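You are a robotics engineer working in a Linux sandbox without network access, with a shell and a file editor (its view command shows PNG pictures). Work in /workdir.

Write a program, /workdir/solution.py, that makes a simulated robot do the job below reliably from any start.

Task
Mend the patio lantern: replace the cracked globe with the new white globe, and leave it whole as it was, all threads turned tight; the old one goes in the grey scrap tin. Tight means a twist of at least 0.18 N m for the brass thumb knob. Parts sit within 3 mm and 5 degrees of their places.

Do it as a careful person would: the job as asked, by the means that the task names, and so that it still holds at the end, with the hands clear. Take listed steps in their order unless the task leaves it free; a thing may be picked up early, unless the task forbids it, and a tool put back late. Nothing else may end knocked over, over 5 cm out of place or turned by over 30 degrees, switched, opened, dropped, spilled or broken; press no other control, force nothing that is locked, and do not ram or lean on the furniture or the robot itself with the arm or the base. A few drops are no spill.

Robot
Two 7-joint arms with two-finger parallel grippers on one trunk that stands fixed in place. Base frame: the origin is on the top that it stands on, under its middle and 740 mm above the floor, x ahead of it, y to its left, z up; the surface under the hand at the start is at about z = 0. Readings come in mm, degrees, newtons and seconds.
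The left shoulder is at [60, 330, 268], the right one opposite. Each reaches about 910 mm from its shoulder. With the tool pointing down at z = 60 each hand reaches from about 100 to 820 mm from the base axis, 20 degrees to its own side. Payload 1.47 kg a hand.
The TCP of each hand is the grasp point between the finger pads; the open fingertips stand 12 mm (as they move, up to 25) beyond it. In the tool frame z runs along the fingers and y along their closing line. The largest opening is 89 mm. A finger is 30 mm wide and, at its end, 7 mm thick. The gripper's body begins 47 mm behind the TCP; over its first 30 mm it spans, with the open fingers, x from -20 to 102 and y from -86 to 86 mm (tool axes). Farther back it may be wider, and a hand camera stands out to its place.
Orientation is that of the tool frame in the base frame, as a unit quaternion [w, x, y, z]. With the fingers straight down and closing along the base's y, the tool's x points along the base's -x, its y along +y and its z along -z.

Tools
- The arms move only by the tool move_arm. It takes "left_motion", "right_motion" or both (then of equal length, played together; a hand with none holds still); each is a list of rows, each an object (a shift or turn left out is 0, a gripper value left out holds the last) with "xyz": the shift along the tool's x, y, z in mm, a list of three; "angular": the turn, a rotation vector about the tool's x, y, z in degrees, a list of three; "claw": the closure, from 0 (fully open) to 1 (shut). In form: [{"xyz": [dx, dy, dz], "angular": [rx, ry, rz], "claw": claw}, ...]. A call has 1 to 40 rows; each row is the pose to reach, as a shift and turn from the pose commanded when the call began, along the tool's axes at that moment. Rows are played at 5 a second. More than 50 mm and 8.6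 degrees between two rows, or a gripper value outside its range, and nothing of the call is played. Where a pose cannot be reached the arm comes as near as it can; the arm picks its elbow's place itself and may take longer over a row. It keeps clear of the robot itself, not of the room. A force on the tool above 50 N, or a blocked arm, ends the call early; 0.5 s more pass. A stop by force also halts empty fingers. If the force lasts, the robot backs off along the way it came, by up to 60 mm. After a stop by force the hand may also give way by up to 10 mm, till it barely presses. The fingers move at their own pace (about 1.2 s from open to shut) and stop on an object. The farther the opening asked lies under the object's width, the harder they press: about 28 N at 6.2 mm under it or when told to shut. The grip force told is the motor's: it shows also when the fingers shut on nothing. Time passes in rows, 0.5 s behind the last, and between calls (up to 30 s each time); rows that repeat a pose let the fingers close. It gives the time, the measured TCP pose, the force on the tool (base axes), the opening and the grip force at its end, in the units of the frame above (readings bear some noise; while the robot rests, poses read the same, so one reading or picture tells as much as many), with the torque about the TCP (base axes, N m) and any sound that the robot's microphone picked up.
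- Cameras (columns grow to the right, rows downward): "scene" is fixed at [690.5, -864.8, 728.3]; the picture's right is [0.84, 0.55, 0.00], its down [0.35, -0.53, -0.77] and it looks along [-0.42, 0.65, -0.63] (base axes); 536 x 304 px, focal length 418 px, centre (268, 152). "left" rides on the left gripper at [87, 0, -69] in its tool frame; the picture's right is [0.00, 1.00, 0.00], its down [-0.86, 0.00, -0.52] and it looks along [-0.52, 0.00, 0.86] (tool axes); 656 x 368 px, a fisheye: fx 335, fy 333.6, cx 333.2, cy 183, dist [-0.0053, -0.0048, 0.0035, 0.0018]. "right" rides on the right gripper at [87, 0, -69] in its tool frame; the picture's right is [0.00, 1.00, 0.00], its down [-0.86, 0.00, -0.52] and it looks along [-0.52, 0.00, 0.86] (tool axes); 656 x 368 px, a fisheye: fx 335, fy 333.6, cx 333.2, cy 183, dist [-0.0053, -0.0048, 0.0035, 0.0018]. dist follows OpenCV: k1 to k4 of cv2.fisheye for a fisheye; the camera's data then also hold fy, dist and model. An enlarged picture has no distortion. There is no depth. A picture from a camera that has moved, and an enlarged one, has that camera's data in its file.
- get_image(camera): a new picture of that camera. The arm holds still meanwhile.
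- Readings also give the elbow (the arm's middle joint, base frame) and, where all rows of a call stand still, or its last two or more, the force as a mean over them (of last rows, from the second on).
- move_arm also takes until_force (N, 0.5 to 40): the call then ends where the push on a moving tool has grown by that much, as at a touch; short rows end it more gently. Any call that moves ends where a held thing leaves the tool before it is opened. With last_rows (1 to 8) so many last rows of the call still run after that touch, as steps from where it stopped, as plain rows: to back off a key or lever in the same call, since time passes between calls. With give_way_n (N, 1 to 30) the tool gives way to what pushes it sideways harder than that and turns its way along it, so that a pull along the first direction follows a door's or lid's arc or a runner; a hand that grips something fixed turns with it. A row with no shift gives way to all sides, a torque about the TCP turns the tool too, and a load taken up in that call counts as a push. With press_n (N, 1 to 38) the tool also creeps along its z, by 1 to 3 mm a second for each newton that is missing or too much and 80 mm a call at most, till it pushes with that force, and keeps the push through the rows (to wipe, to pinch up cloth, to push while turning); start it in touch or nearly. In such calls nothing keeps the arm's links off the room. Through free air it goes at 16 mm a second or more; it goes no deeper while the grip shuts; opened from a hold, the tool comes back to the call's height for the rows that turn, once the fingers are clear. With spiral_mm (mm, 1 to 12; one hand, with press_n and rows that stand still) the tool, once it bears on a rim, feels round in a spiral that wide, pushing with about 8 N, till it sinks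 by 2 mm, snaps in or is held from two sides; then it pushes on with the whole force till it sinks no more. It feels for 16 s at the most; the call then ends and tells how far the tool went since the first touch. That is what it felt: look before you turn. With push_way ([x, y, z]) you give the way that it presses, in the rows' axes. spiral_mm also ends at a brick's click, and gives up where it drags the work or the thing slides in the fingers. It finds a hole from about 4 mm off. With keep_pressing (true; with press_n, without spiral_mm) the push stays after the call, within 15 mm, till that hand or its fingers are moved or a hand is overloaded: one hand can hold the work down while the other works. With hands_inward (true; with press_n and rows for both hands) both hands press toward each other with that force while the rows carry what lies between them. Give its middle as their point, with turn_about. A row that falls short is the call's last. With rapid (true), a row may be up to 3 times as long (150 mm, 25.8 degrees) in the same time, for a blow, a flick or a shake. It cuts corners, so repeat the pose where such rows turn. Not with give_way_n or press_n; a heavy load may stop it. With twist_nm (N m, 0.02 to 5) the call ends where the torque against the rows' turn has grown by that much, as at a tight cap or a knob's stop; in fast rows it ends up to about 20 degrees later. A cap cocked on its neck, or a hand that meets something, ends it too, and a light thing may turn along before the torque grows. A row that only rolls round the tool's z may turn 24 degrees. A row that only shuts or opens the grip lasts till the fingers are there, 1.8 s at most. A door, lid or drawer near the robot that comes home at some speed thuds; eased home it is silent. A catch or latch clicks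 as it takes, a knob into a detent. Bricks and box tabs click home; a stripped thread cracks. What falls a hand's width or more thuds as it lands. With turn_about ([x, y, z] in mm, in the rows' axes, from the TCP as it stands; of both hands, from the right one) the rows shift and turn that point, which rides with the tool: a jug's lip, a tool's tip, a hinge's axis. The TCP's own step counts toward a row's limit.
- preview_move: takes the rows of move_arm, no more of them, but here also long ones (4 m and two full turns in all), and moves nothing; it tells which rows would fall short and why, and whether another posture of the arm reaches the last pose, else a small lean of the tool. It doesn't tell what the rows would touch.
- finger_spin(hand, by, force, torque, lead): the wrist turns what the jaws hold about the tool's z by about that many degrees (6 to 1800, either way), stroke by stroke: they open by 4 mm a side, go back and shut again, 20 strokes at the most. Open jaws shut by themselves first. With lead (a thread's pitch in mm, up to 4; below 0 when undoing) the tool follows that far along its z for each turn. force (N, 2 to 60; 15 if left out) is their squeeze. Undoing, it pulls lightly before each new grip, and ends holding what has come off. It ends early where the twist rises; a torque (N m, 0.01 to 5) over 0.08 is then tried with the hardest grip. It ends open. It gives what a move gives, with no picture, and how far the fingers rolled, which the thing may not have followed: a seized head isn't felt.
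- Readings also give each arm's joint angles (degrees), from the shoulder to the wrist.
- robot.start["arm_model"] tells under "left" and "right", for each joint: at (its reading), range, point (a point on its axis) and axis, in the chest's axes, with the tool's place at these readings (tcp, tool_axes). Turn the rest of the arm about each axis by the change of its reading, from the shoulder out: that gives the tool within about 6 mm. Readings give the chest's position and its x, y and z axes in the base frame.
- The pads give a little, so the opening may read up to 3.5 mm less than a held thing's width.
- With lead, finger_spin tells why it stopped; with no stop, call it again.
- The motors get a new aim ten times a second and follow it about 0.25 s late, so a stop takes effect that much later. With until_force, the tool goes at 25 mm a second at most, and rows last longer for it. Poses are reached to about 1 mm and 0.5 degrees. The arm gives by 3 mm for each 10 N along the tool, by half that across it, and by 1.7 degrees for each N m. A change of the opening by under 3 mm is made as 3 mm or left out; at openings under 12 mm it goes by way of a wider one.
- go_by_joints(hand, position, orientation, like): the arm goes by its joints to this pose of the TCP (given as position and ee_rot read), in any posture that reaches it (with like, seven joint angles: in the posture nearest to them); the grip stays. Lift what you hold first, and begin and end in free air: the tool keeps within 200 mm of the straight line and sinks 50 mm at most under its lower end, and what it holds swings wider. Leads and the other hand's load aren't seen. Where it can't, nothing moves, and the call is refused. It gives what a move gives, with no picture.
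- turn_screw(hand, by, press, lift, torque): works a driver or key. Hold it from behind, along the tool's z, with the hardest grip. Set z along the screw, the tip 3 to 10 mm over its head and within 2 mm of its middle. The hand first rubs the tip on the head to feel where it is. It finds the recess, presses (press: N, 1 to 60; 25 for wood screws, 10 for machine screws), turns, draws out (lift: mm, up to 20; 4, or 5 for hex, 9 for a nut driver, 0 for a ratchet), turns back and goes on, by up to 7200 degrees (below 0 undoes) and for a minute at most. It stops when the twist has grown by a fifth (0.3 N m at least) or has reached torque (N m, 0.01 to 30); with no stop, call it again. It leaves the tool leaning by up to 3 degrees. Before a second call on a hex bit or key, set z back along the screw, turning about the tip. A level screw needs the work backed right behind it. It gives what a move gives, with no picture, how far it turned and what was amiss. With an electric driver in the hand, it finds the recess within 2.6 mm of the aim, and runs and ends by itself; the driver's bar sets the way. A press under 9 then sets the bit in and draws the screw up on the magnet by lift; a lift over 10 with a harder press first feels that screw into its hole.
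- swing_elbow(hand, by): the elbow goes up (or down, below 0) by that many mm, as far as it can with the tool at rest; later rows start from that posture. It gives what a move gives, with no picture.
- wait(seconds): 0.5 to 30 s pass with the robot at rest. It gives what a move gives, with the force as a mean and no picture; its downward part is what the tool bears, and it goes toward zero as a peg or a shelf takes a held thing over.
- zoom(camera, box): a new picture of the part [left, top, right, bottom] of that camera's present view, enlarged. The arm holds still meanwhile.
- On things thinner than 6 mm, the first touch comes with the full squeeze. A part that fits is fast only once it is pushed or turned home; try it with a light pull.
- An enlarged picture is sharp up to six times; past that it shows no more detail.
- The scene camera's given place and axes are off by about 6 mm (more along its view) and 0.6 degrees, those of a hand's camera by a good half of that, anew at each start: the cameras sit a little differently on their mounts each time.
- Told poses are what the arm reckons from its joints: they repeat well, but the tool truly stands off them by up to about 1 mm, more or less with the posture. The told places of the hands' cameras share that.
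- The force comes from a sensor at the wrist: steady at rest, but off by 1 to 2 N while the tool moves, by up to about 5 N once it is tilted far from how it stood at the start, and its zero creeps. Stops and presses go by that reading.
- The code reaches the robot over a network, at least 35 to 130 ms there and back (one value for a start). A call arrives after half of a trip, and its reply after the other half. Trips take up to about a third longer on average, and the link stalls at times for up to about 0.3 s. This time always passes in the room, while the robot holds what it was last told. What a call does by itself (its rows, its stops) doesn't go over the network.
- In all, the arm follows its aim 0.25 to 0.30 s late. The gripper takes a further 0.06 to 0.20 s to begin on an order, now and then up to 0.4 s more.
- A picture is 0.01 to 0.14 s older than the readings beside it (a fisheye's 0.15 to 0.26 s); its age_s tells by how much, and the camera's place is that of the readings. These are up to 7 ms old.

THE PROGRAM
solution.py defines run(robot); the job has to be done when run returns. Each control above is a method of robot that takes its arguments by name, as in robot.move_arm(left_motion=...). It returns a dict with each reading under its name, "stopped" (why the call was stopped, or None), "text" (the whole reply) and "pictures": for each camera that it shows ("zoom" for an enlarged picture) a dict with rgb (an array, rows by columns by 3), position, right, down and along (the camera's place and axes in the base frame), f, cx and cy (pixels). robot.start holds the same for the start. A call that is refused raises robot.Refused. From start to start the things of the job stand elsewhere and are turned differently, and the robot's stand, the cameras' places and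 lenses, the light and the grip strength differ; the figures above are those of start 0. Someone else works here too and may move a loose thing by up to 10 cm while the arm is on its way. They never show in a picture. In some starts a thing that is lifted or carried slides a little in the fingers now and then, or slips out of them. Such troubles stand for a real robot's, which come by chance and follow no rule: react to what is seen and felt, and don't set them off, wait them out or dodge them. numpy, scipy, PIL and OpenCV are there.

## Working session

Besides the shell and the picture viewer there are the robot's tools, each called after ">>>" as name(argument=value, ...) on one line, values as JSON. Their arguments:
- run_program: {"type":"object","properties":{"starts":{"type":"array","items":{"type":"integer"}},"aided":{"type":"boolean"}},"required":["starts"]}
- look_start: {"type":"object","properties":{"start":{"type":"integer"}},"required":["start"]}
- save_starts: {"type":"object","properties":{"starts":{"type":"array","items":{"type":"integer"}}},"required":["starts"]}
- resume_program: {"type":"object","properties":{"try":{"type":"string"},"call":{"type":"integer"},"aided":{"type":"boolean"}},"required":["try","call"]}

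Start 0 reads:
t: 0.0
left_position: [462.5, -10.9, 344.0]
left_ee_rot: [0.0, 0.0, 1.0, 0.0]
left_wrist_force: [0.0, 0.0, 0.1]
left_wrist_torque: [0.01, 0.0, 0.0]
left_opening: 88.8
left_grasp_force: 0.1
left_joint angles: [25.9, 10.5, 16.4, 85.5, -2.9, 84.4, -137.7]
left_elbow: [146.2, 271.9, 546.9]
right_position: [358.5, -543.5, 421.4]
right_ee_rot: [0.0, 0.001, 1.0, 0.0]
right_wrist_force: [0.0, 0.0, 0.0]
right_wrist_torque: [0.0, 0.01, 0.0]
right_opening: 88.8
right_grasp_force: 0.0
right_joint angles: [-55.2, -19.4, 15.0, 103.8, 5.0, 95.0, 139.4]
right_elbow: [43.0, -281.0, 561.1]
chest position: [0.0, 0.3, 267.9]
chest axes: [[1.0, -0.0002, 0.0], [0.0002, 1.0, 0.0], [0.0, 0.0, 1.0]]
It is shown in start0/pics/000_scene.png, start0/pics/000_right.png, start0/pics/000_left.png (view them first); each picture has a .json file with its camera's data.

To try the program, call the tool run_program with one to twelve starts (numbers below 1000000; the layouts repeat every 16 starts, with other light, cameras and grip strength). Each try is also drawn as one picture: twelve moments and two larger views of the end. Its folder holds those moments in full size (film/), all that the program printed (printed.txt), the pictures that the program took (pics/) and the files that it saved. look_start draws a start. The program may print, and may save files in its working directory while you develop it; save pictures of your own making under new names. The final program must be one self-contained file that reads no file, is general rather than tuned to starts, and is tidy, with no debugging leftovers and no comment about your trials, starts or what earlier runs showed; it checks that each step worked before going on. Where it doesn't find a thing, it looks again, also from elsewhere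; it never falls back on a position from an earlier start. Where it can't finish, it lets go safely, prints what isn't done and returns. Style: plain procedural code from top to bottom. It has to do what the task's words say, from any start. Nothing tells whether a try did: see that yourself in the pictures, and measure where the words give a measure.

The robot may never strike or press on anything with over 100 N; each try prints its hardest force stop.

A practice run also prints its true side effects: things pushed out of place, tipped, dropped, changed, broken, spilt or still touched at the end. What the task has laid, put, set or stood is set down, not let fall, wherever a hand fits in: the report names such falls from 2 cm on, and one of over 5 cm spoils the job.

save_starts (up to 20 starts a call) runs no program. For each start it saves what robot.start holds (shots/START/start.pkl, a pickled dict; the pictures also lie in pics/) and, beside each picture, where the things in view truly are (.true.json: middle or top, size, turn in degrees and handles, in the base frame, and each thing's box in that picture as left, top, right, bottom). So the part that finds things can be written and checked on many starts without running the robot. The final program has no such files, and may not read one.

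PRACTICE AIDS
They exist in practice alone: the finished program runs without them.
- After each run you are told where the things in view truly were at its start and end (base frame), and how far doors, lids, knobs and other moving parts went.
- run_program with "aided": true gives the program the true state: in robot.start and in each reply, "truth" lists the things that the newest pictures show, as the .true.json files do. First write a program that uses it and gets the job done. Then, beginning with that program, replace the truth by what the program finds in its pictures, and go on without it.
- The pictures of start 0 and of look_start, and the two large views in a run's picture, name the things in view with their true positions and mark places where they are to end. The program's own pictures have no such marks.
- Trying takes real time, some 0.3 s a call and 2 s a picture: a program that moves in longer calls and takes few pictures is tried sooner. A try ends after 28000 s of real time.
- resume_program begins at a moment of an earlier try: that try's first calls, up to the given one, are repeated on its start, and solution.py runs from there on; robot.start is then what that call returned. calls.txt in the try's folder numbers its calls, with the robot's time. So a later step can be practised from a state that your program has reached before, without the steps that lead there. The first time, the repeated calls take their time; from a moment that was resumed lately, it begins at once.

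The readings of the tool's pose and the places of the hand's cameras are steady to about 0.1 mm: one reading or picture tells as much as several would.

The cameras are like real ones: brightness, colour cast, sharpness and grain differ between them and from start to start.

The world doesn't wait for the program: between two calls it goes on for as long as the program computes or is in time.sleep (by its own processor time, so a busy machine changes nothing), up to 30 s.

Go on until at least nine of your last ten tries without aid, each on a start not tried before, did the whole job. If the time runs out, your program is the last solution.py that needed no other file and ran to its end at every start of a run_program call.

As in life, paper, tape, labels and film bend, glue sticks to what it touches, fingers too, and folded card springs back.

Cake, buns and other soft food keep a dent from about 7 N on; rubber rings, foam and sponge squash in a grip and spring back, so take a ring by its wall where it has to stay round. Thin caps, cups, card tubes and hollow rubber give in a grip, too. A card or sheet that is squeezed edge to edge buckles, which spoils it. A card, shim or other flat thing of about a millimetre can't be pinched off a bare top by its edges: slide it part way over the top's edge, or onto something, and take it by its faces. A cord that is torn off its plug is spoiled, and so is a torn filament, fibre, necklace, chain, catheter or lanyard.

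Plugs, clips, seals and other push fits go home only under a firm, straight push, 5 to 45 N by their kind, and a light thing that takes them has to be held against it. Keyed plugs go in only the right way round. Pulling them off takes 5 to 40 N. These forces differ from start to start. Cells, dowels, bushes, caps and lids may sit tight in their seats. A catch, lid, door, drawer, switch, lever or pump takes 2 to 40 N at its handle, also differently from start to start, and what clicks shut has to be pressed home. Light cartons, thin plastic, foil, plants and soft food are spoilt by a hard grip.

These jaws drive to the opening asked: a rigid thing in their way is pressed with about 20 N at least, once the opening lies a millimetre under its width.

```bash
cd /workdir; ls -laR . | head -50; cat start0/pics/*.json; nproc; python3 -c "import cv2, numpy, scipy; print(cv2.__version__, numpy.__version__, scipy.__version__)"
```

```text
.:
total 16
drwxr-xr-x  4 agent agent 4096 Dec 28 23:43 .
drwxr-xr-x 22 root  root  4096 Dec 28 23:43 ..
drwxr-xr-x  2 agent agent 4096 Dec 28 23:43 pics
drwxr-xr-x  3 agent agent 4096 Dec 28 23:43 start0

./pics:
total 8
drwxr-xr-x 2 agent agent 4096 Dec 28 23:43 .
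drwxr-xr-x 4 agent agent 4096 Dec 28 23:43 ..

./start0:
total 12
drwxr-xr-x 3 agent agent 4096 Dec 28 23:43 .
drwxr-xr-x 4 agent agent 4096 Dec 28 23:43 ..
drwxr-xr-x 2 agent agent 4096 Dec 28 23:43 pics

./start0/pics:
total 1044
drwxr-xr-x 2 agent agent   4096 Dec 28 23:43 .
drwxr-xr-x 3 agent agent   4096 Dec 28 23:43 ..
-rw-r--r-- 1 agent agent    268 Jan  1  1970 000_left.json
-rw-r--r-- 1 agent agent 362691 Jan  1  1970 000_left.png
-rw-r--r-- 1 agent agent    271 Jan  1  1970 000_right.json
-rw-r--r-- 1 agent agent 398350 Jan  1  1970 000_right.png
-rw-r--r-- 1 agent agent    194 Jan  1  1970 000_scene.json
-rw-r--r-- 1 agent agent 282375 Jan  1  1970 000_scene.png
{"position": [376.0, -10.4, 414.7], "right": [0.0001, 1.0, -0.0002], "down": [0.8555, -0.0, 0.5179], "along": [0.5179, -0.0002, -0.8555], "f": 335.0, "cx": 333.2, "cy": 183.0, "fy": 333.6, "dist": [-0.0053, -0.0048, 0.0035, 0.0018], "model": "fisheye", "age_s": 0.185}{"position": [271.2, -543.7, 489.5], "right": [0.0004, 1.0, 0.0002], "down": [0.8553, -0.0004, 0.5181], "along": [0.5181, -0.0001, -0.8553], "f": 335.0, "cx": 333.2, "cy": 183.0, "fy": 333.6, "dist": [-0.0053, -0.0048, 0.0035, 0.0018], "model": "fisheye", "age_s": 0.223}{"position": [690.5, -864.8, 728.3], "right": [0.8361, 0.5485, 0.0], "down": [0.3482, -0.5308, -0.7726], "along": [-0.4238, 0.646, -0.6348], "f": 417.6, "cx": 268.0, "cy": 152.0, "age_s": 0.095}2
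4.12.0 2.3.5 1.16.1
```

View /workdir/start0/pics/000_scene.png

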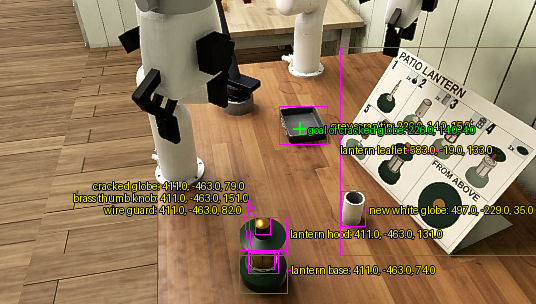

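View /workdir/start0/pics/000_right.png

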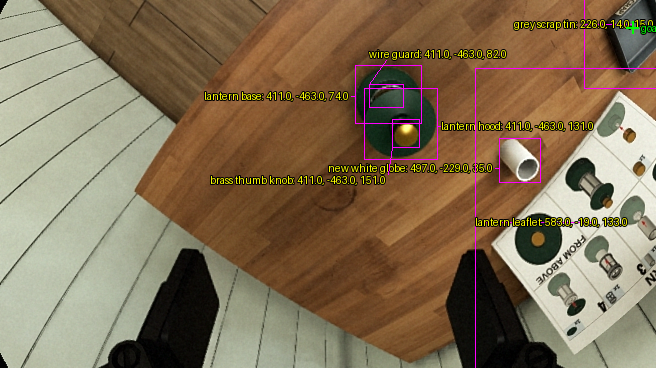

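View /workdir/start0/pics/000_left.png

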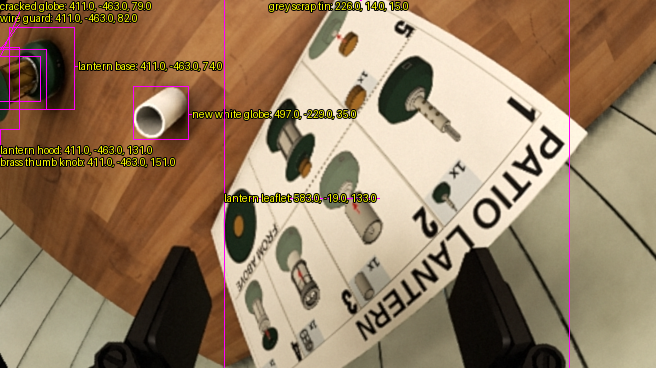

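>>> save_starts(starts=[0,1,2,3,4,5,6,7,8,9,10,11,12,13,14,15])

```text
shots/0: start.pkl, pics/000_scene.true.json, pics/000_right.true.json, pics/000_left.true.json
shots/1: start.pkl, pics/000_scene.true.json, pics/000_right.true.json, pics/000_left.true.json
shots/2: start.pkl, pics/000_scene.true.json, pics/000_right.true.json, pics/000_left.true.json
shots/3: start.pkl, pics/000_scene.true.json, pics/000_right.true.json, pics/000_left.true.json
shots/4: start.pkl, pics/000_scene.true.json, pics/000_right.true.json, pics/000_left.true.json
shots/5: start.pkl, pics/000_scene.true.json, pics/000_right.true.json, pics/000_left.true.json
shots/6: start.pkl, pics/000_scene.true.json, pics/000_right.true.json, pics/000_left.true.json
shots/7: start.pkl, pics/000_scene.true.json, pics/000_right.true.json, pics/000_left.true.json
shots/8: start.pkl, pics/000_scene.true.json, pics/000_right.true.json, pics/000_left.true.json
shots/9: start.pkl, pics/000_scene.true.json, pics/000_right.true.json, pics/000_left.true.json
shots/10: start.pkl, pics/000_scene.true.json, pics/000_right.true.json, pics/000_left.true.json
shots/11: start.pkl, pics/000_scene.true.json, pics/000_right.true.json, pics/000_left.true.json
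shots/12: start.pkl, pics/000_scene.true.json, pics/000_right.true.json, pics/000_left.true.json
shots/13: start.pkl, pics/000_scene.true.json, pics/000_right.true.json, pics/000_left.true.json
shots/14: start.pkl, pics/000_scene.true.json, pics/000_right.true.json, pics/000_left.true.json
shots/15: start.pkl, pics/000_scene.true.json, pics/000_right.true.json, pics/000_left.true.json
```

```bash
cd /workdir; ls -R shots/0; python3 -c "
import json,pickle
for c in ['scene','right','left']:
    print(json.dumps(json.load(open(f'shots/0/pics/000_{c}.true.json')),indent=0).replace('\n',' '))
s=pickle.load(open('shots/0/start.pkl','rb'))
for k,v in s.items():
    if k=='pictures':
        for c,p in v.items(): print(c,{a:(b if a!='rgb' else b.shape) for a,b in p.items()})
    else: print(k,v)
"
```

```text
shots/0:
pics
start.pkl

shots/0/pics:
000_left.json
000_left.png
000_left.true.json
000_right.json
000_right.png
000_right.true.json
000_scene.json
000_scene.png
000_scene.true.json
{ "time_s": 0.0, "things": [ { "name": "lantern base", "centre": [ 411.0, -463.0, 74.0 ], "size": [ 96.0, 96.0, 148.0 ], "yaw": -177.0, "tilt": 0, "foot_top_z": [ 0.0, 148.0 ], "box": [ 239, 250, 287, 293 ] }, { "name": "new white globe", "centre": [ 497.0, -229.0, 35.0 ], "size": [ 44.0, 44.0, 70.0 ], "yaw": -18.0, "tilt": 0, "foot_top_z": [ 0.0, 70.0 ], "box": [ 341, 191, 365, 226 ] }, { "name": "wire guard", "centre": [ 411.0, -463.0, 82.0 ], "size": [ 58.0, 58.0, 75.0 ], "yaw": -177.0, "tilt": 0, "foot_top_z": [ 44.0, 119.0 ], "box": [ 248, 252, 278, 273 ] }, { "name": "lantern hood", "centre": [ 411.0, -463.0, 131.0 ], "size": [ 88.0, 88.0, 21.0 ], "yaw": -177.0, "tilt": 0, "foot_top_z": [ 121.0, 142.0 ], "box": [ 239, 217, 286, 255 ] }, { "name": "brass thumb knob", "centre": [ 411.0,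 -463.0, 151.0 ], "size": [ 27.0, 27.0, 19.0 ], "yaw": -177.0, "tilt": 0, "foot_top_z": [ 141.0, 160.0 ], "box": [ 255, 217, 270, 234 ] }, { "name": "cracked globe", "centre": [ 411.0, -463.0, 79.0 ], "size": [ 44.0, 44.0, 70.0 ], "yaw": -177.0, "tilt": 0, "foot_top_z": [ 44.0, 114.0 ], "box": [ 251, 253, 274, 269 ] }, { "name": "lantern scrap", "top": [ 226.0, 14.0, 4.0 ], "size": [ 134.0, 104.0 ], "yaw": -45.0 }, { "name": "lantern leaflet", "centre": [ 583.0, -19.0, 133.0 ], "size": [ 420.0, 193.0, 265.0 ], "yaw": -31.0, "tilt": 0, "foot_top_z": [ 0.0, 265.0 ], "box": [ 340, 47, 536, 255 ] }, { "name": "grey scrap tin", "centre": [ 226.0, 14.0, 15.0 ], "size": [ 140.0, 110.0, 30.0 ], "yaw": -45.0, "tilt": 0, "foot_top_z": [ 0.0, 30.0 ], "box": [ 279, 106, 327, 144 ] } ] }
{ "time_s": 0.0, "things": [ { "name": "lantern base", "centre": [ 411.0, -463.0, 74.0 ], "size": [ 96.0, 96.0, 148.0 ], "yaw": -177.0, "tilt": 0, "foot_top_z": [ 0.0, 148.0 ], "box": [ 355, 65, 421, 123 ] }, { "name": "new white globe", "centre": [ 497.0, -229.0, 35.0 ], "size": [ 44.0, 44.0, 70.0 ], "yaw": -18.0, "tilt": 0, "foot_top_z": [ 0.0, 70.0 ], "box": [ 499, 138, 540, 182 ] }, { "name": "wire guard", "centre": [ 411.0, -463.0, 82.0 ], "size": [ 58.0, 58.0, 75.0 ], "yaw": -177.0, "tilt": 0, "foot_top_z": [ 44.0, 119.0 ], "box": [ 369, 84, 403, 107 ] }, { "name": "lantern hood", "centre": [ 411.0, -463.0, 131.0 ], "size": [ 88.0, 88.0, 21.0 ], "yaw": -177.0, "tilt": 0, "foot_top_z": [ 121.0, 142.0 ], "box": [ 364, 88, 437, 159 ] }, { "name": "brass thumb knob", "centre": [ 411.0, -463.0, 151.0 ], "size": [ 27.0, 27.0, 19.0 ], "yaw": -177.0, "tilt": 0, "foot_top_z": [ 141.0, 160.0 ], "box": [ 392, 119, 419, 147 ] }, { "name": "cracked globe", "centre": [ 411.0, -463.0, 79.0 ], "size": [ 44.0,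 44.0, 70.0 ], "yaw": -177.0, "tilt": 0, "foot_top_z": [ 44.0, 114.0 ] }, { "name": "lantern scrap", "top": [ 226.0, 14.0, 4.0 ], "size": [ 134.0, 104.0 ], "yaw": -45.0 }, { "name": "lantern leaflet", "centre": [ 583.0, -19.0, 133.0 ], "size": [ 420.0, 193.0, 265.0 ], "yaw": -31.0, "tilt": 0, "foot_top_z": [ 0.0, 265.0 ], "box": [ 475, 68, 708, 378 ] }, { "name": "grey scrap tin", "centre": [ 226.0, 14.0, 15.0 ], "size": [ 140.0, 110.0, 30.0 ], "yaw": -45.0, "tilt": 0, "foot_top_z": [ 0.0, 30.0 ], "box": [ 584, -40, 678, 88 ] } ] }
{ "time_s": 0.0, "things": [ { "name": "lantern base", "centre": [ 411.0, -463.0, 74.0 ], "size": [ 96.0, 96.0, 148.0 ], "yaw": -177.0, "tilt": 0, "foot_top_z": [ 0.0, 148.0 ], "box": [ 9, 27, 74, 109 ] }, { "name": "new white globe", "centre": [ 497.0, -229.0, 35.0 ], "size": [ 44.0, 44.0, 70.0 ], "yaw": -18.0, "tilt": 0, "foot_top_z": [ 0.0, 70.0 ], "box": [ 133, 86, 188, 139 ] }, { "name": "wire guard", "centre": [ 411.0, -463.0, 82.0 ], "size": [ 58.0, 58.0, 75.0 ], "yaw": -177.0, "tilt": 0, "foot_top_z": [ 44.0, 119.0 ], "box": [ -8, 49, 46, 109 ] }, { "name": "lantern hood", "centre": [ 411.0, -463.0, 131.0 ], "size": [ 88.0, 88.0, 21.0 ], "yaw": -177.0, "tilt": 0, "foot_top_z": [ 121.0, 142.0 ], "box": [ -32, 47, 19, 129 ] }, { "name": "brass thumb knob", "centre": [ 411.0, -463.0, 151.0 ], "size": [ 27.0, 27.0, 19.0 ], "yaw": -177.0, "tilt": 0, "foot_top_z": [ 141.0, 160.0 ], "box": [ -35, 84, -11, 114 ] }, { "name": "cracked globe", "centre": [ 411.0, -463.0, 79.0 ], "size": [ 44.0, 44.0, 70.0 ], "yaw": -177.0, "tilt": 0, "foot_top_z": [ 44.0, 114.0 ], "box": [ -1, 56, 40, 101 ] }, { "name": "lantern scrap", "top": [ 226.0, 14.0, 4.0 ], "size": [ 134.0, 104.0 ], "yaw": -45.0 }, { "name": "lantern leaflet", "centre": [ 583.0, -19.0, 133.0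 ], "size": [ 420.0, 193.0, 265.0 ], "yaw": -31.0, "tilt": 0, "foot_top_z": [ 0.0, 265.0 ], "box": [ 224, -11, 569, 406 ] }, { "name": "grey scrap tin", "centre": [ 226.0, 14.0, 15.0 ], "size": [ 140.0, 110.0, 30.0 ], "yaw": -45.0, "tilt": 0, "foot_top_z": [ 0.0, 30.0 ], "box": [ 269, -181, 454, -43 ] } ] }
stopped None
text t: 0.0
left_position: [462.5, -10.9, 344.0]
left_ee_rot: [0.0, 0.0, 1.0, 0.0]
left_wrist_force: [0.0, 0.0, 0.1]
left_wrist_torque: [0.01, 0.0, 0.0]
left_opening: 88.8
left_grasp_force: 0.1
left_joint angles: [25.9, 10.5, 16.4, 85.5, -2.9, 84.4, -137.7]
left_elbow: [146.2, 271.9, 546.9]
right_position: [358.5, -543.5, 421.4]
right_ee_rot: [0.0, 0.001, 1.0, 0.0]
right_wrist_force: [0.0, 0.0, 0.0]
right_wrist_torque: [0.0, 0.01, 0.0]
right_opening: 88.8
right_grasp_force: 0.0
right_joint angles: [-55.2, -19.4, 15.0, 103.8, 5.0, 95.0, 139.4]
right_elbow: [43.0, -281.0, 561.1]
chest position: [0.0, 0.3, 267.9]
chest axes: [[1.0, -0.0002, 0.0], [0.0002, 1.0, 0.0], [0.0, 0.0, 1.0]]
t 0.0
left_position [462.5, -10.9, 344.0]
left_ee_rot [0.0, 0.0, 1.0, 0.0]
left_wrist_force [0.0, 0.0, 0.1]
left_wrist_torque [0.01, 0.0, 0.0]
left_opening 88.8
left_grasp_force 0.1
left_joint angles [25.9, 10.5, 16.4, 85.5, -2.9, 84.4, -137.7]
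left_elbow [146.2, 271.9, 546.9]
right_position [358.5, -543.5, 421.4]
right_ee_rot [0.0, 0.001, 1.0, 0.0]
right_wrist_force [0.0, 0.0, 0.0]
right_wrist_torque [0.0, 0.01, 0.0]
right_opening 88.8
right_grasp_force 0.0
right_joint angles [-55.2, -19.4, 15.0, 103.8, 5.0, 95.0, 139.4]
right_elbow [43.0, -281.0, 561.1]
chest position [0.0, 0.3, 267.9]
chest axes [[1.0, -0.0002, 0.0], [0.0002, 1.0, 0.0], [0.0, 0.0, 1.0]]
scene {'position': array([ 690.5, -864.8,  728.3]), 'right': array([0.8361, 0.5485, 0.    ]), 'down': array([ 0.3482, -0.5308, -0.7726]), 'along': array([-0.4238,  0.646 , -0.6348]), 'f': 417.6, 'cx': 268.0, 'cy': 152.0, 'age_s': 0.095, 'rgb': (304, 536, 3)}
right {'position': array([ 271.2, -543.7,  489.5]), 'right': array([4.e-04, 1.e+00, 2.e-04]), 'down': array([ 8.553e-01, -4.000e-04,  5.181e-01]), 'along': array([ 5.181e-01, -1.000e-04, -8.553e-01]), 'f': 335.0, 'cx': 333.2, 'cy': 183.0, 'fy': 333.6, 'dist': array([-0.0053, -0.0048,  0.0035,  0.0018]), 'model': 'fisheye', 'age_s': 0.223, 'rgb': (368, 656, 3)}
left {'position': array([376. , -10.4, 414.7]), 'right': array([ 1.e-04,  1.e+00, -2.e-04]), 'down': array([ 0.8555, -0.    ,  0.5179]), 'along': array([ 5.179e-01, -2.000e-04, -8.555e-01]), 'f': 335.0, 'cx': 333.2, 'cy': 183.0, 'fy': 333.6, 'dist': array([-0.0053, -0.0048,  0.0035,  0.0018]), 'model': 'fisheye', 'age_s': 0.185, 'rgb': (368, 656, 3)}
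arm_model {'left': {'at': [25.86, 10.46, 16.42, 85.54, -2.95, 84.42, -137.73], 'range': [[-175.0, 175.0], [-116.0, 118.0], [-175.0, 175.0], [-3.0, 181.0], [-175.0, 175.0], [-95.0, 178.0], [-175.0, 175.0]], 'point': [[60.0, 330.0, 0.0], [60.0, 330.0, 0.0], [107.9, 306.8, 288.2], [145.9, 271.9, 279.0], [406.3, 40.3, 322.8], [406.3, 40.3, 322.8], [462.5, -10.9, 225.8]], 'axis': [[0.0, 0.0, -1.0], [0.4361, 0.8999, 0.0], [-0.1633, 0.0792, -0.9834], [0.6685, 0.7419, -0.0513], [-0.7361, 0.6699, 0.0971], [0.6731, 0.7396, -0.0001], [-0.0001, 0.0002, 1.0]], 'slides': [False, False, False, False, False, False, False], 'tcp': [462.5, -10.9, 76.0], 'tool_axes': [[-1.0, 0.0006, -0.0001], [0.0006, 1.0, -0.0002], [0.0001, -0.0002, -1.0]]}, 'right': {'at': [-55.21, -19.44, 14.98, 103.8, 4.97, 95.01, 139.42], 'range': [[-175.0, 175.0], [-116.0, 118.0], [-175.0, 175.0], [-3.0, 181.0], [-175.0, 175.0], [-95.0, 178.0], [-175.0, 175.0]], 'point': [[60.0, -330.0, 0.0], [60.0, -330.0, 0.0], [4.4, -249.9, 276.3], [42.8, -281.5, 293.2], [301.0, -494.1, 400.0], [301.0, -494.1, 400.0], [358.7, -543.6, 303.0]], 'axis': [[0.0, 0.0, 1.0], [0.8213, 0.5706, 0.0], [-0.1899, 0.2733, 0.943], [0.6543, 0.7513, -0.086], [0.7561, -0.6486, 0.0873], [0.651, 0.7591, 0.0003], [0.0002, 0.0002, -1.0]], 'slides': [False, False, False, False, False, False, False], 'tcp': [358.7, -543.5, 153.2], 'tool_axes': [[-1.0, 0.0007, -0.0002], [0.0007, 1.0, 0.0002], [0.0002, 0.0002, -1.0]]}}
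```

```bash
cd /workdir; mkdir -p dev; python3 -c "
import cv2,numpy as np
for c in ['scene','right','left']:
    ims=[cv2.imread(f'shots/{i}/pics/000_{c}.png') for i in range(16)]
    for i,im in enumerate(ims): cv2.putText(im,str(i),(5,25),0,0.8,(0,0,255),2)
    print([im.shape for im in ims])
    cv2.imwrite(f'dev/all_{c}.png',np.vstack([np.hstack(ims[r*4:r*4+4]) for r in range(4)]))
"
```

```text
[(304, 536, 3), (304, 536, 3), (304, 536, 3), (304, 536, 3), (304, 536, 3), (304, 536, 3), (304, 536, 3), (304, 536, 3), (304, 536, 3), (304, 536, 3), (304, 536, 3), (304, 536, 3), (304, 536, 3), (304, 536, 3), (304, 536, 3), (304, 536, 3)]
[(368, 656, 3), (368, 656, 3), (368, 656, 3), (368, 656, 3), (368, 656, 3), (368, 656, 3), (368, 656, 3), (368, 656, 3), (368, 656, 3), (368, 656, 3), (368, 656, 3), (368, 656, 3), (368, 656, 3), (368, 656, 3), (368, 656, 3), (368, 656, 3)]
[(368, 656, 3), (368, 656, 3), (368, 656, 3), (368, 656, 3), (368, 656, 3), (368, 656, 3), (368, 656, 3), (368, 656, 3), (368, 656, 3), (368, 656, 3), (368, 656, 3), (368, 656, 3), (368, 656, 3), (368, 656, 3), (368, 656, 3), (368, 656, 3)]
```

View /workdir/dev/all_scene.png

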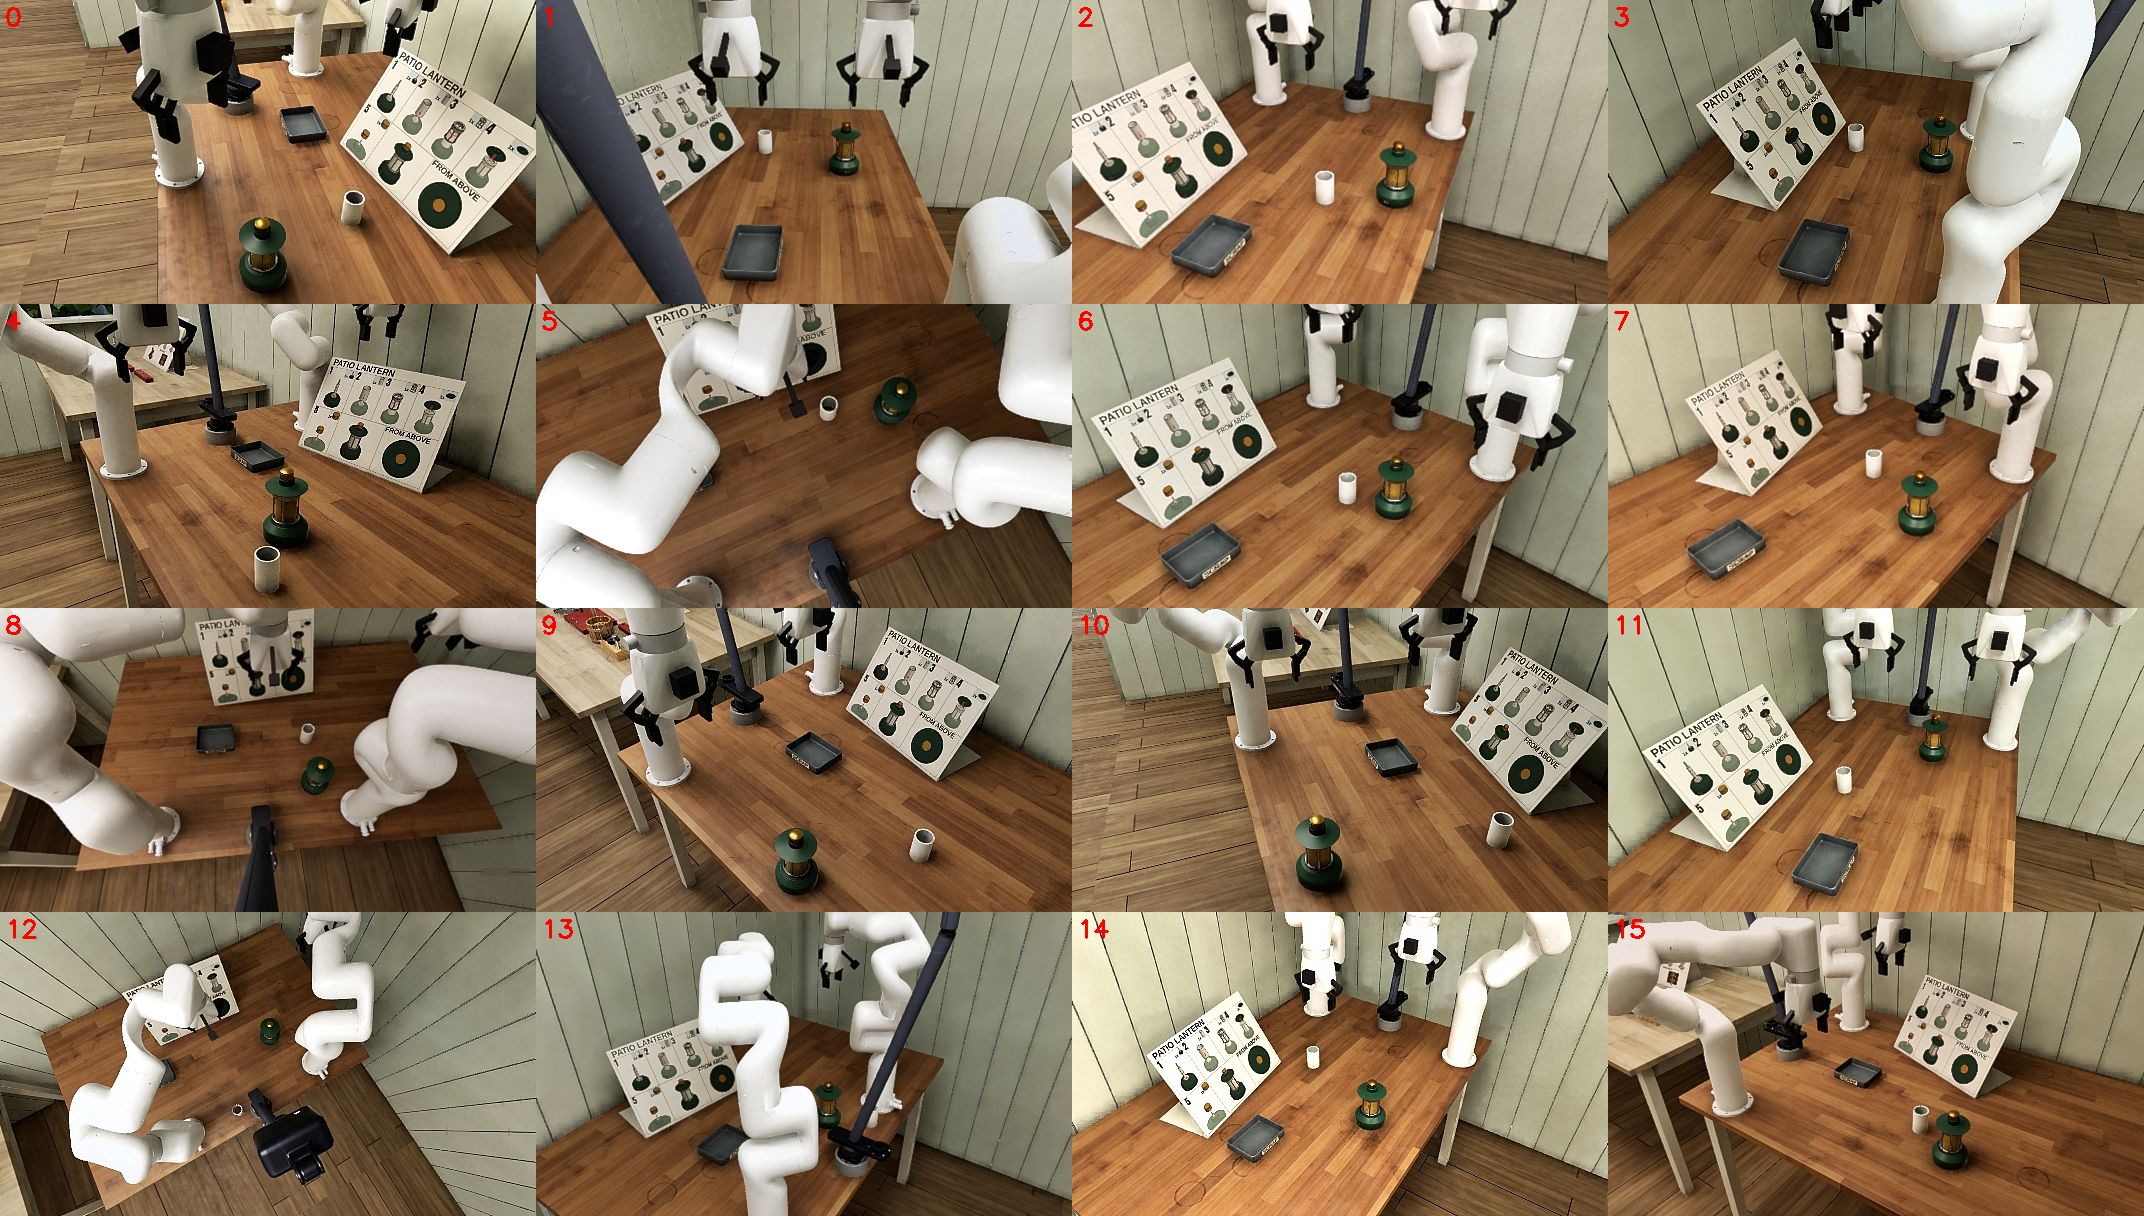

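```bash
cd /workdir; python3 -c "
import json,pickle,numpy as np
for i in range(16):
    T={}
    for c in ['scene','right','left']:
        for t in json.load(open(f'shots/{i}/pics/000_{c}.true.json'))['things']: T[t['name']]=t
    s=pickle.load(open(f'shots/{i}/start.pkl','rb'))
    print(i,'L',s['left_position'],'R',s['right_position'],'cam',s['pictures']['scene']['position'],s['chest position'])
    print('   ',' | '.join(f\"{k.split()[-1] if 'globe' not in k else k[:3]} {[int(x) for x in T[k]['centre']]} {[int(x) for x in T[k]['size']]} {int(T[k]['yaw'])}\" for k in ['lantern base','new white globe','grey scrap tin','lantern leaflet'] if k in T))
    print('      ',' | '.join(f\"{k} {[int(x) for x in T[k]['size']]} {T[k]['foot_top_z']} {int(T[k]['yaw'])}\" for k in T if k not in ['lantern base','new white globe','grey scrap tin','lantern leaflet','lantern scrap']))
"
```

```text
0 L [462.5, -10.9, 344.0] R [358.5, -543.5, 421.4] cam [ 690.5 -864.8  728.3] [0.0, 0.3, 267.9]
    base [411, -463, 74] [96, 96, 148] -177 | new [497, -229, 35] [44, 44, 70] -18 | tin [226, 14, 15] [140, 110, 30] -45 | leaflet [583, -19, 133] [420, 193, 265] -31
       wire guard [58, 58, 75] [44.0, 119.0] -177 | lantern hood [88, 88, 21] [121.0, 142.0] -177 | brass thumb knob [27, 27, 19] [141.0, 160.0] -177 | cracked globe [44, 44, 70] [44.0, 114.0] -177
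1 L [388.8, 50.4, 328.7] R [403.6, -227.0, 325.6] cam [-248.7 -114.9  544.9] [0.0, 0.1, 268.2]
    base [686, -191, 74] [96, 96, 148] -82 | new [798, 72, 35] [44, 44, 70] 34 | tin [300, 20, 15] [140, 110, 30] 0
       wire guard [58, 58, 75] [44.0, 119.0] -82 | lantern hood [88, 88, 21] [121.0, 142.0] -82 | brass thumb knob [27, 27, 19] [141.0, 160.0] -82 | cracked globe [44, 44, 70] [44.0, 114.0] -82
2 L [348.0, 383.6, 397.0] R [462.7, 3.0, 312.9] cam [1300.   484.4  637.1] [0.0, -0.1, 267.8]
    base [473, 282, 74] [96, 96, 148] 80 | new [546, 124, 35] [44, 44, 70] -10 | leaflet [654, -266, 133] [420, 193, 265] -179
       wire guard [58, 58, 75] [44.0, 119.0] 80 | lantern hood [88, 88, 21] [121.0, 142.0] 80 | brass thumb knob [27, 27, 19] [141.0, 160.0] 80 | cracked globe [44, 44, 70] [44.0, 114.0] 80
3 L [391.1, 20.6, 403.5] R [467.4, -422.3, 323.2] cam [110.5 728.7 669.1] [-0.1, 0.0, 268.0]
    base [172, -136, 74] [96, 96, 148] -130 | new [408, -148, 35] [44, 44, 70] -77 | leaflet [591, -60, 133] [420, 193, 265] -94
       wire guard [58, 58, 75] [44.0, 119.0] -130 | lantern hood [88, 88, 21] [121.0, 142.0] -130 | brass thumb knob [27, 27, 19] [141.0, 160.0] -130 | cracked globe [44, 44, 70] [44.0, 114.0] -130
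4 L [327.0, 330.3, 356.4] R [433.7, -329.9, 357.0] cam [1169.3 -552.9  533.5] [0.1, -0.2, 267.8]
    base [555, -119, 74] [96, 96, 148] -107 | new [662, -231, 35] [44, 44, 70] 7 | leaflet [360, 325, 133] [420, 193, 265] 12
       wire guard [58, 58, 75] [44.0, 119.0] -107 | lantern hood [88, 88, 21] [121.0, 142.0] -107 | brass thumb knob [27, 27, 19] [141.0, 160.0] -107 | cracked globe [44, 44, 70] [44.0, 114.0] -107
5 L [387.4, -55.3, 291.3] R [384.6, -512.6, 338.1] cam [  65.2   31.7 1095.3] [0.1, -0.0, 268.1]
    base [314, -326, 74] [96, 96, 148] 177 | new [375, -169, 35] [44, 44, 70] -166 | tin [370, 250, 15] [140, 110, 30] -90 | leaflet [589, -54, 133] [420, 193, 265] -96
       wire guard [58, 58, 75] [44.0, 119.0] 177 | lantern hood [88, 88, 21] [121.0, 142.0] 177 | brass thumb knob [27, 27, 19] [141.0, 160.0] 177 | cracked globe [44, 44, 70] [44.0, 114.0] 177
6 L [459.1, 464.8, 330.9] R [391.7, 9.9, 417.5] cam [1087.8  630.5  733.3] [-0.0, 0.1, 268.0]
    base [386, 208, 74] [96, 96, 148] 66 | new [432, 96, 35] [44, 44, 70] -92
       wire guard [58, 58, 75] [44.0, 119.0] 66 | lantern hood [88, 88, 21] [121.0, 142.0] 66 | brass thumb knob [27, 27, 19] [141.0, 160.0] 66 | cracked globe [44, 44, 70] [44.0, 114.0] 66
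7 L [370.2, 366.8, 330.4] R [392.0, 6.4, 386.5] cam [1106.7  677.   705.4] [-0.0, 0.1, 268.0]
    base [437, 253, 74] [96, 96, 148] 43 | new [337, 26, 35] [44, 44, 70] 20 | leaflet [472, -314, 133] [420, 193, 265] -161
       wire guard [58, 58, 75] [44.0, 119.0] 43 | lantern hood [88, 88, 21] [121.0, 142.0] 43 | brass thumb knob [27, 27, 19] [141.0, 160.0] 43 | cracked globe [44, 44, 70] [44.0, 114.0] 43
8 L [386.9, -60.3, 291.8] R [402.9, -502.3, 346.6] cam [-97.7  -6.7 780.2] [0.1, 0.1, 268.2]
    base [164, -194, 74] [96, 96, 148] -131 | new [345, -194, 35] [44, 44, 70] 4 | tin [370, 150, 15] [140, 110, 30] -90 | leaflet [649, -43, 133] [420, 193, 265] -85
       wire guard [58, 58, 75] [44.0, 119.0] -131 | lantern hood [88, 88, 21] [121.0, 142.0] -131 | brass thumb knob [27, 27, 19] [141.0, 160.0] -131 | cracked globe [44, 44, 70] [44.0, 114.0] -131
9 L [318.7, -30.8, 369.6] R [403.6, -415.0, 403.2] cam [ 954.1 -665.3  827.9] [-0.0, 0.1, 268.1]
    base [568, -305, 74] [96, 96, 148] -63 | new [726, -52, 35] [44, 44, 70] 1 | tin [300, 20, 15] [140, 110, 30] 0
       wire guard [58, 58, 75] [44.0, 119.0] -63 | lantern hood [88, 88, 21] [121.0, 142.0] -63 | brass thumb knob [27, 27, 19] [141.0, 160.0] -63 | cracked globe [44, 44, 70] [44.0, 114.0] -63
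10 L [462.8, 21.5, 378.1] R [349.8, -302.3, 329.2] cam [1184.1 -431.5  706.2] [0.0, 0.1, 268.1]
    base [627, -292, 74] [96, 96, 148] -74 | new [669, 117, 35] [44, 44, 70] 164 | tin [300, 20, 15] [140, 110, 30] 0 | leaflet [420, 357, 133] [420, 193, 265] -5
       wire guard [58, 58, 75] [44.0, 119.0] -74 | lantern hood [88, 88, 21] [121.0, 142.0] -74 | brass thumb knob [27, 27, 19] [141.0, 160.0] -74 | cracked globe [44, 44, 70] [44.0, 114.0] -74
11 L [382.6, 260.4, 360.7] R [387.5, -57.1, 356.6] cam [1245.5  269.4  664.4] [-0.0, -0.0, 268.2]
    base [237, 108, 74] [96, 96, 148] 48 | new [519, -103, 35] [44, 44, 70] -68
       wire guard [58, 58, 75] [44.0, 119.0] 48 | lantern hood [88, 88, 21] [121.0, 142.0] 48 | brass thumb knob [27, 27, 19] [141.0, 160.0] 48 | cracked globe [44, 44, 70] [44.0, 114.0] 48
12 L [319.1, 29.2, 376.7] R [415.3, -474.7, 352.3] cam [ -90.9   24.2 1184.2] [-0.0, -0.0, 268.1]
    base [283, -207, 74] [96, 96, 148] -145 | new [39, 97, 35] [44, 44, 70] -170 | leaflet [585, 64, 133] [420, 193, 265] -94
       wire guard [58, 58, 75] [44.0, 119.0] -145 | lantern hood [88, 88, 21] [121.0, 142.0] -145 | brass thumb knob [27, 27, 19] [141.0, 160.0] -145 | cracked globe [44, 44, 70] [44.0, 114.0] -145
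13 L [386.3, -63.7, 335.2] R [374.2, -520.0, 343.8] cam [-367.1  851.8  918.5] [0.1, 0.0, 268.1]
    base [166, -141, 74] [96, 96, 148] 141 | new [34, -210, 35] [44, 44, 70] 62 | tin [370, 150, 15] [140, 110, 30] -90 | leaflet [665, 34, 133] [420, 193, 265] -101
       wire guard [58, 58, 75] [44.0, 119.0] 141 | lantern hood [88, 88, 21] [121.0, 142.0] 141 | brass thumb knob [27, 27, 19] [141.0, 160.0] 141 | cracked globe [44, 44, 70] [44.0, 114.0] 141
14 L [324.3, 220.2, 414.5] R [462.3, -24.6, 316.2] cam [1379.7  655.7  938. ] [0.1, 0.2, 268.3]
    base [536, 217, 74] [96, 96, 148] 82 | new [402, -103, 35] [44, 44, 70] -41 | leaflet [680, -275, 133] [420, 193, 265] -171
       wire guard [58, 58, 75] [44.0, 119.0] 82 | lantern hood [88, 88, 21] [121.0, 142.0] 82 | brass thumb knob [27, 27, 19] [141.0, 160.0] 82 | cracked globe [44, 44, 70] [44.0, 114.0] 82
15 L [375.5, 112.1, 386.2] R [372.9, -275.1, 321.1] cam [1022.8 -956.1  823.2] [-0.0, -0.1, 268.1]
    base [737, -170, 74] [96, 96, 148] -124 | new [615, -108, 35] [44, 44, 70] 54 | tin [300, 20, 15] [140, 110, 30] 0 | leaflet [530, 279, 133] [420, 193, 265] -20
       wire guard [58, 58, 75] [44.0, 119.0] -124 | lantern hood [88, 88, 21] [121.0, 142.0] -124 | brass thumb knob [27, 27, 19] [141.0, 160.0] -124 | cracked globe [44, 44, 70] [44.0, 114.0] -124
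```

```bash
cd /workdir; python3 -c "
import json,pickle,numpy as np
for i in range(16):
    for c in ['scene','right','left']:
        print(i,c,[ (t['name'],t.get('top')) if 'top' in t else t['name'] for t in json.load(open(f'shots/{i}/pics/000_{c}.true.json'))['things']])
"
```

```text
0 scene ['lantern base', 'new white globe', 'wire guard', 'lantern hood', 'brass thumb knob', 'cracked globe', ('lantern scrap', [226.0, 14.0, 4.0]), 'lantern leaflet', 'grey scrap tin']
0 right ['lantern base', 'new white globe', 'wire guard', 'lantern hood', 'brass thumb knob', 'cracked globe', ('lantern scrap', [226.0, 14.0, 4.0]), 'lantern leaflet', 'grey scrap tin']
0 left ['lantern base', 'new white globe', 'wire guard', 'lantern hood', 'brass thumb knob', 'cracked globe', ('lantern scrap', [226.0, 14.0, 4.0]), 'lantern leaflet', 'grey scrap tin']
1 scene ['lantern base', 'new white globe', 'wire guard', 'lantern hood', 'brass thumb knob', 'cracked globe', ('lantern scrap', [300.0, 20.0, 4.0]), 'grey scrap tin']
1 right ['lantern base', 'new white globe', 'wire guard', 'lantern hood', 'brass thumb knob', 'cracked globe', ('lantern scrap', [300.0, 20.0, 4.0]), 'grey scrap tin']
1 left ['lantern base', 'new white globe', 'wire guard', 'lantern hood', 'brass thumb knob', 'cracked globe', ('lantern scrap', [300.0, 20.0, 4.0]), 'grey scrap tin']
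2 scene ['lantern base', 'new white globe', 'wire guard', 'lantern hood', 'brass thumb knob', 'cracked globe', ('lantern scrap', [800.0, -20.0, 4.0]), 'lantern leaflet']
2 right ['lantern base', 'new white globe', 'wire guard', 'lantern hood', 'brass thumb knob', 'cracked globe', ('lantern scrap', [800.0, -20.0, 4.0]), 'lantern leaflet']
2 left ['lantern base', 'new white globe', 'wire guard', 'lantern hood', 'brass thumb knob', 'cracked globe', ('lantern scrap', [800.0, -20.0, 4.0]), 'lantern leaflet']
3 scene ['lantern base', 'new white globe', 'wire guard', 'lantern hood', 'brass thumb knob', 'cracked globe', ('lantern scrap', [370.0, 250.0, 4.0]), 'lantern leaflet']
3 right ['lantern base', 'new white globe', 'wire guard', 'lantern hood', 'brass thumb knob', 'cracked globe', ('lantern scrap', [370.0, 250.0, 4.0]), 'lantern leaflet']
3 left ['lantern base', 'new white globe', 'wire guard', 'lantern hood', 'brass thumb knob', 'cracked globe', ('lantern scrap', [370.0, 250.0, 4.0]), 'lantern leaflet']
4 scene ['lantern base', 'new white globe', 'wire guard', 'lantern hood', 'brass thumb knob', 'cracked globe', ('lantern scrap', [200.0, 20.0, 4.0]), 'lantern leaflet']
4 right ['lantern base', 'new white globe', 'wire guard', 'lantern hood', 'brass thumb knob', 'cracked globe', ('lantern scrap', [200.0, 20.0, 4.0]), 'lantern leaflet']
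4 left ['lantern base', 'new white globe', 'wire guard', 'lantern hood', 'brass thumb knob', 'cracked globe', ('lantern scrap', [200.0, 20.0, 4.0]), 'lantern leaflet']
5 scene ['lantern base', 'new white globe', 'wire guard', 'lantern hood', 'brass thumb knob', 'cracked globe', ('lantern scrap', [370.0, 250.0, 4.0]), 'lantern leaflet', 'grey scrap tin']
5 right ['lantern base', 'new white globe', 'wire guard', 'lantern hood', 'brass thumb knob', 'cracked globe', ('lantern scrap', [370.0, 250.0, 4.0]), 'lantern leaflet', 'grey scrap tin']
5 left ['lantern base', 'new white globe', 'wire guard', 'lantern hood', 'brass thumb knob', 'cracked globe', ('lantern scrap', [370.0, 250.0, 4.0]), 'lantern leaflet', 'grey scrap tin']
6 scene ['lantern base', 'new white globe', 'wire guard', 'lantern hood', 'brass thumb knob', 'cracked globe', ('lantern scrap', [800.0, -20.0, 4.0])]
6 right ['lantern base', 'new white globe', 'wire guard', 'lantern hood', 'brass thumb knob', 'cracked globe', ('lantern scrap', [800.0, -20.0, 4.0])]
6 left ['lantern base', 'new white globe', 'wire guard', 'lantern hood', 'brass thumb knob', 'cracked globe', ('lantern scrap', [800.0, -20.0, 4.0])]
7 scene ['lantern base', 'new white globe', 'wire guard', 'lantern hood', 'brass thumb knob', 'cracked globe', ('lantern scrap', [800.0, -20.0, 4.0]), 'lantern leaflet']
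7 right ['lantern base', 'new white globe', 'wire guard', 'lantern hood', 'brass thumb knob', 'cracked globe', ('lantern scrap', [800.0, -20.0, 4.0]), 'lantern leaflet']
7 left ['lantern base', 'new white globe', 'wire guard', 'lantern hood', 'brass thumb knob', 'cracked globe', ('lantern scrap', [800.0, -20.0, 4.0]), 'lantern leaflet']
8 scene ['lantern base', 'new white globe', 'wire guard', 'lantern hood', 'brass thumb knob', 'cracked globe', ('lantern scrap', [370.0, 150.0, 4.0]), 'lantern leaflet', 'grey scrap tin']
8 right ['lantern base', 'new white globe', 'wire guard', 'lantern hood', 'brass thumb knob', 'cracked globe', ('lantern scrap', [370.0, 150.0, 4.0]), 'lantern leaflet', 'grey scrap tin']
8 left ['lantern base', 'new white globe', 'wire guard', 'lantern hood', 'brass thumb knob', 'cracked globe', ('lantern scrap', [370.0, 150.0, 4.0]), 'lantern leaflet', 'grey scrap tin']
9 scene ['lantern base', 'new white globe', 'wire guard', 'lantern hood', 'brass thumb knob', 'cracked globe', ('lantern scrap', [300.0, 20.0, 4.0]), 'grey scrap tin']
9 right ['lantern base', 'new white globe', 'wire guard', 'lantern hood', 'brass thumb knob', 'cracked globe', ('lantern scrap', [300.0, 20.0, 4.0]), 'grey scrap tin']
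9 left ['lantern base', 'new white globe', 'wire guard', 'lantern hood', 'brass thumb knob', 'cracked globe', ('lantern scrap', [300.0, 20.0, 4.0]), 'grey scrap tin']
10 scene ['lantern base', 'new white globe', 'wire guard', 'lantern hood', 'brass thumb knob', 'cracked globe', ('lantern scrap', [300.0, 20.0, 4.0]), 'grey scrap tin', 'lantern leaflet']
10 right ['lantern base', 'new white globe', 'wire guard', 'lantern hood', 'brass thumb knob', 'cracked globe', ('lantern scrap', [300.0, 20.0, 4.0]), 'grey scrap tin', 'lantern leaflet']
10 left ['lantern base', 'new white globe', 'wire guard', 'lantern hood', 'brass thumb knob', 'cracked globe', ('lantern scrap', [300.0, 20.0, 4.0]), 'grey scrap tin', 'lantern leaflet']
11 scene ['lantern base', 'new white globe', 'wire guard', 'lantern hood', 'brass thumb knob', 'cracked globe', ('lantern scrap', [800.0, -20.0, 4.0])]
11 right ['lantern base', 'new white globe', 'wire guard', 'lantern hood', 'brass thumb knob', 'cracked globe', ('lantern scrap', [800.0, -20.0, 4.0])]
11 left ['lantern base', 'new white globe', 'wire guard', 'lantern hood', 'brass thumb knob', 'cracked globe', ('lantern scrap', [800.0, -20.0, 4.0])]
12 scene ['lantern base', 'new white globe', 'wire guard', 'lantern hood', 'brass thumb knob', 'cracked globe', ('lantern scrap', [370.0, 350.0, 4.0]), 'lantern leaflet']
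12 right ['lantern base', 'new white globe', 'wire guard', 'lantern hood', 'brass thumb knob', 'cracked globe', ('lantern scrap', [370.0, 350.0, 4.0]), 'lantern leaflet']
12 left ['lantern base', 'new white globe', 'wire guard', 'lantern hood', 'brass thumb knob', 'cracked globe', ('lantern scrap', [370.0, 350.0, 4.0]), 'lantern leaflet']
13 scene ['lantern base', 'new white globe', 'wire guard', 'lantern hood', 'brass thumb knob', 'cracked globe', ('lantern scrap', [370.0, 150.0, 4.0]), 'lantern leaflet', 'grey scrap tin']
13 right ['lantern base', 'new white globe', 'wire guard', 'lantern hood', 'brass thumb knob', 'cracked globe', ('lantern scrap', [370.0, 150.0, 4.0]), 'lantern leaflet', 'grey scrap tin']
13 left ['lantern base', 'new white globe', 'wire guard', 'lantern hood', 'brass thumb knob', 'cracked globe', ('lantern scrap', [370.0, 150.0, 4.0]), 'lantern leaflet', 'grey scrap tin']
14 scene ['lantern base', 'new white globe', 'wire guard', 'lantern hood', 'brass thumb knob', 'cracked globe', ('lantern scrap', [800.0, -20.0, 4.0]), 'lantern leaflet']
14 right ['lantern base', 'new white globe', 'wire guard', 'lantern hood', 'brass thumb knob', 'cracked globe', ('lantern scrap', [800.0, -20.0, 4.0]), 'lantern leaflet']
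14 left ['lantern base', 'new white globe', 'wire guard', 'lantern hood', 'brass thumb knob', 'cracked globe', ('lantern scrap', [800.0, -20.0, 4.0]), 'lantern leaflet']
15 scene ['lantern base', 'new white globe', 'wire guard', 'lantern hood', 'brass thumb knob', 'cracked globe', ('lantern scrap', [300.0, 20.0, 4.0]), 'lantern leaflet', 'grey scrap tin']
15 right ['lantern base', 'new white globe', 'wire guard', 'lantern hood', 'brass thumb knob', 'cracked globe', ('lantern scrap', [300.0, 20.0, 4.0]), 'lantern leaflet', 'grey scrap tin']
15 left ['lantern base', 'new white globe', 'wire guard', 'lantern hood', 'brass thumb knob', 'cracked globe', ('lantern scrap', [300.0, 20.0, 4.0]), 'lantern leaflet', 'grey scrap tin']
```

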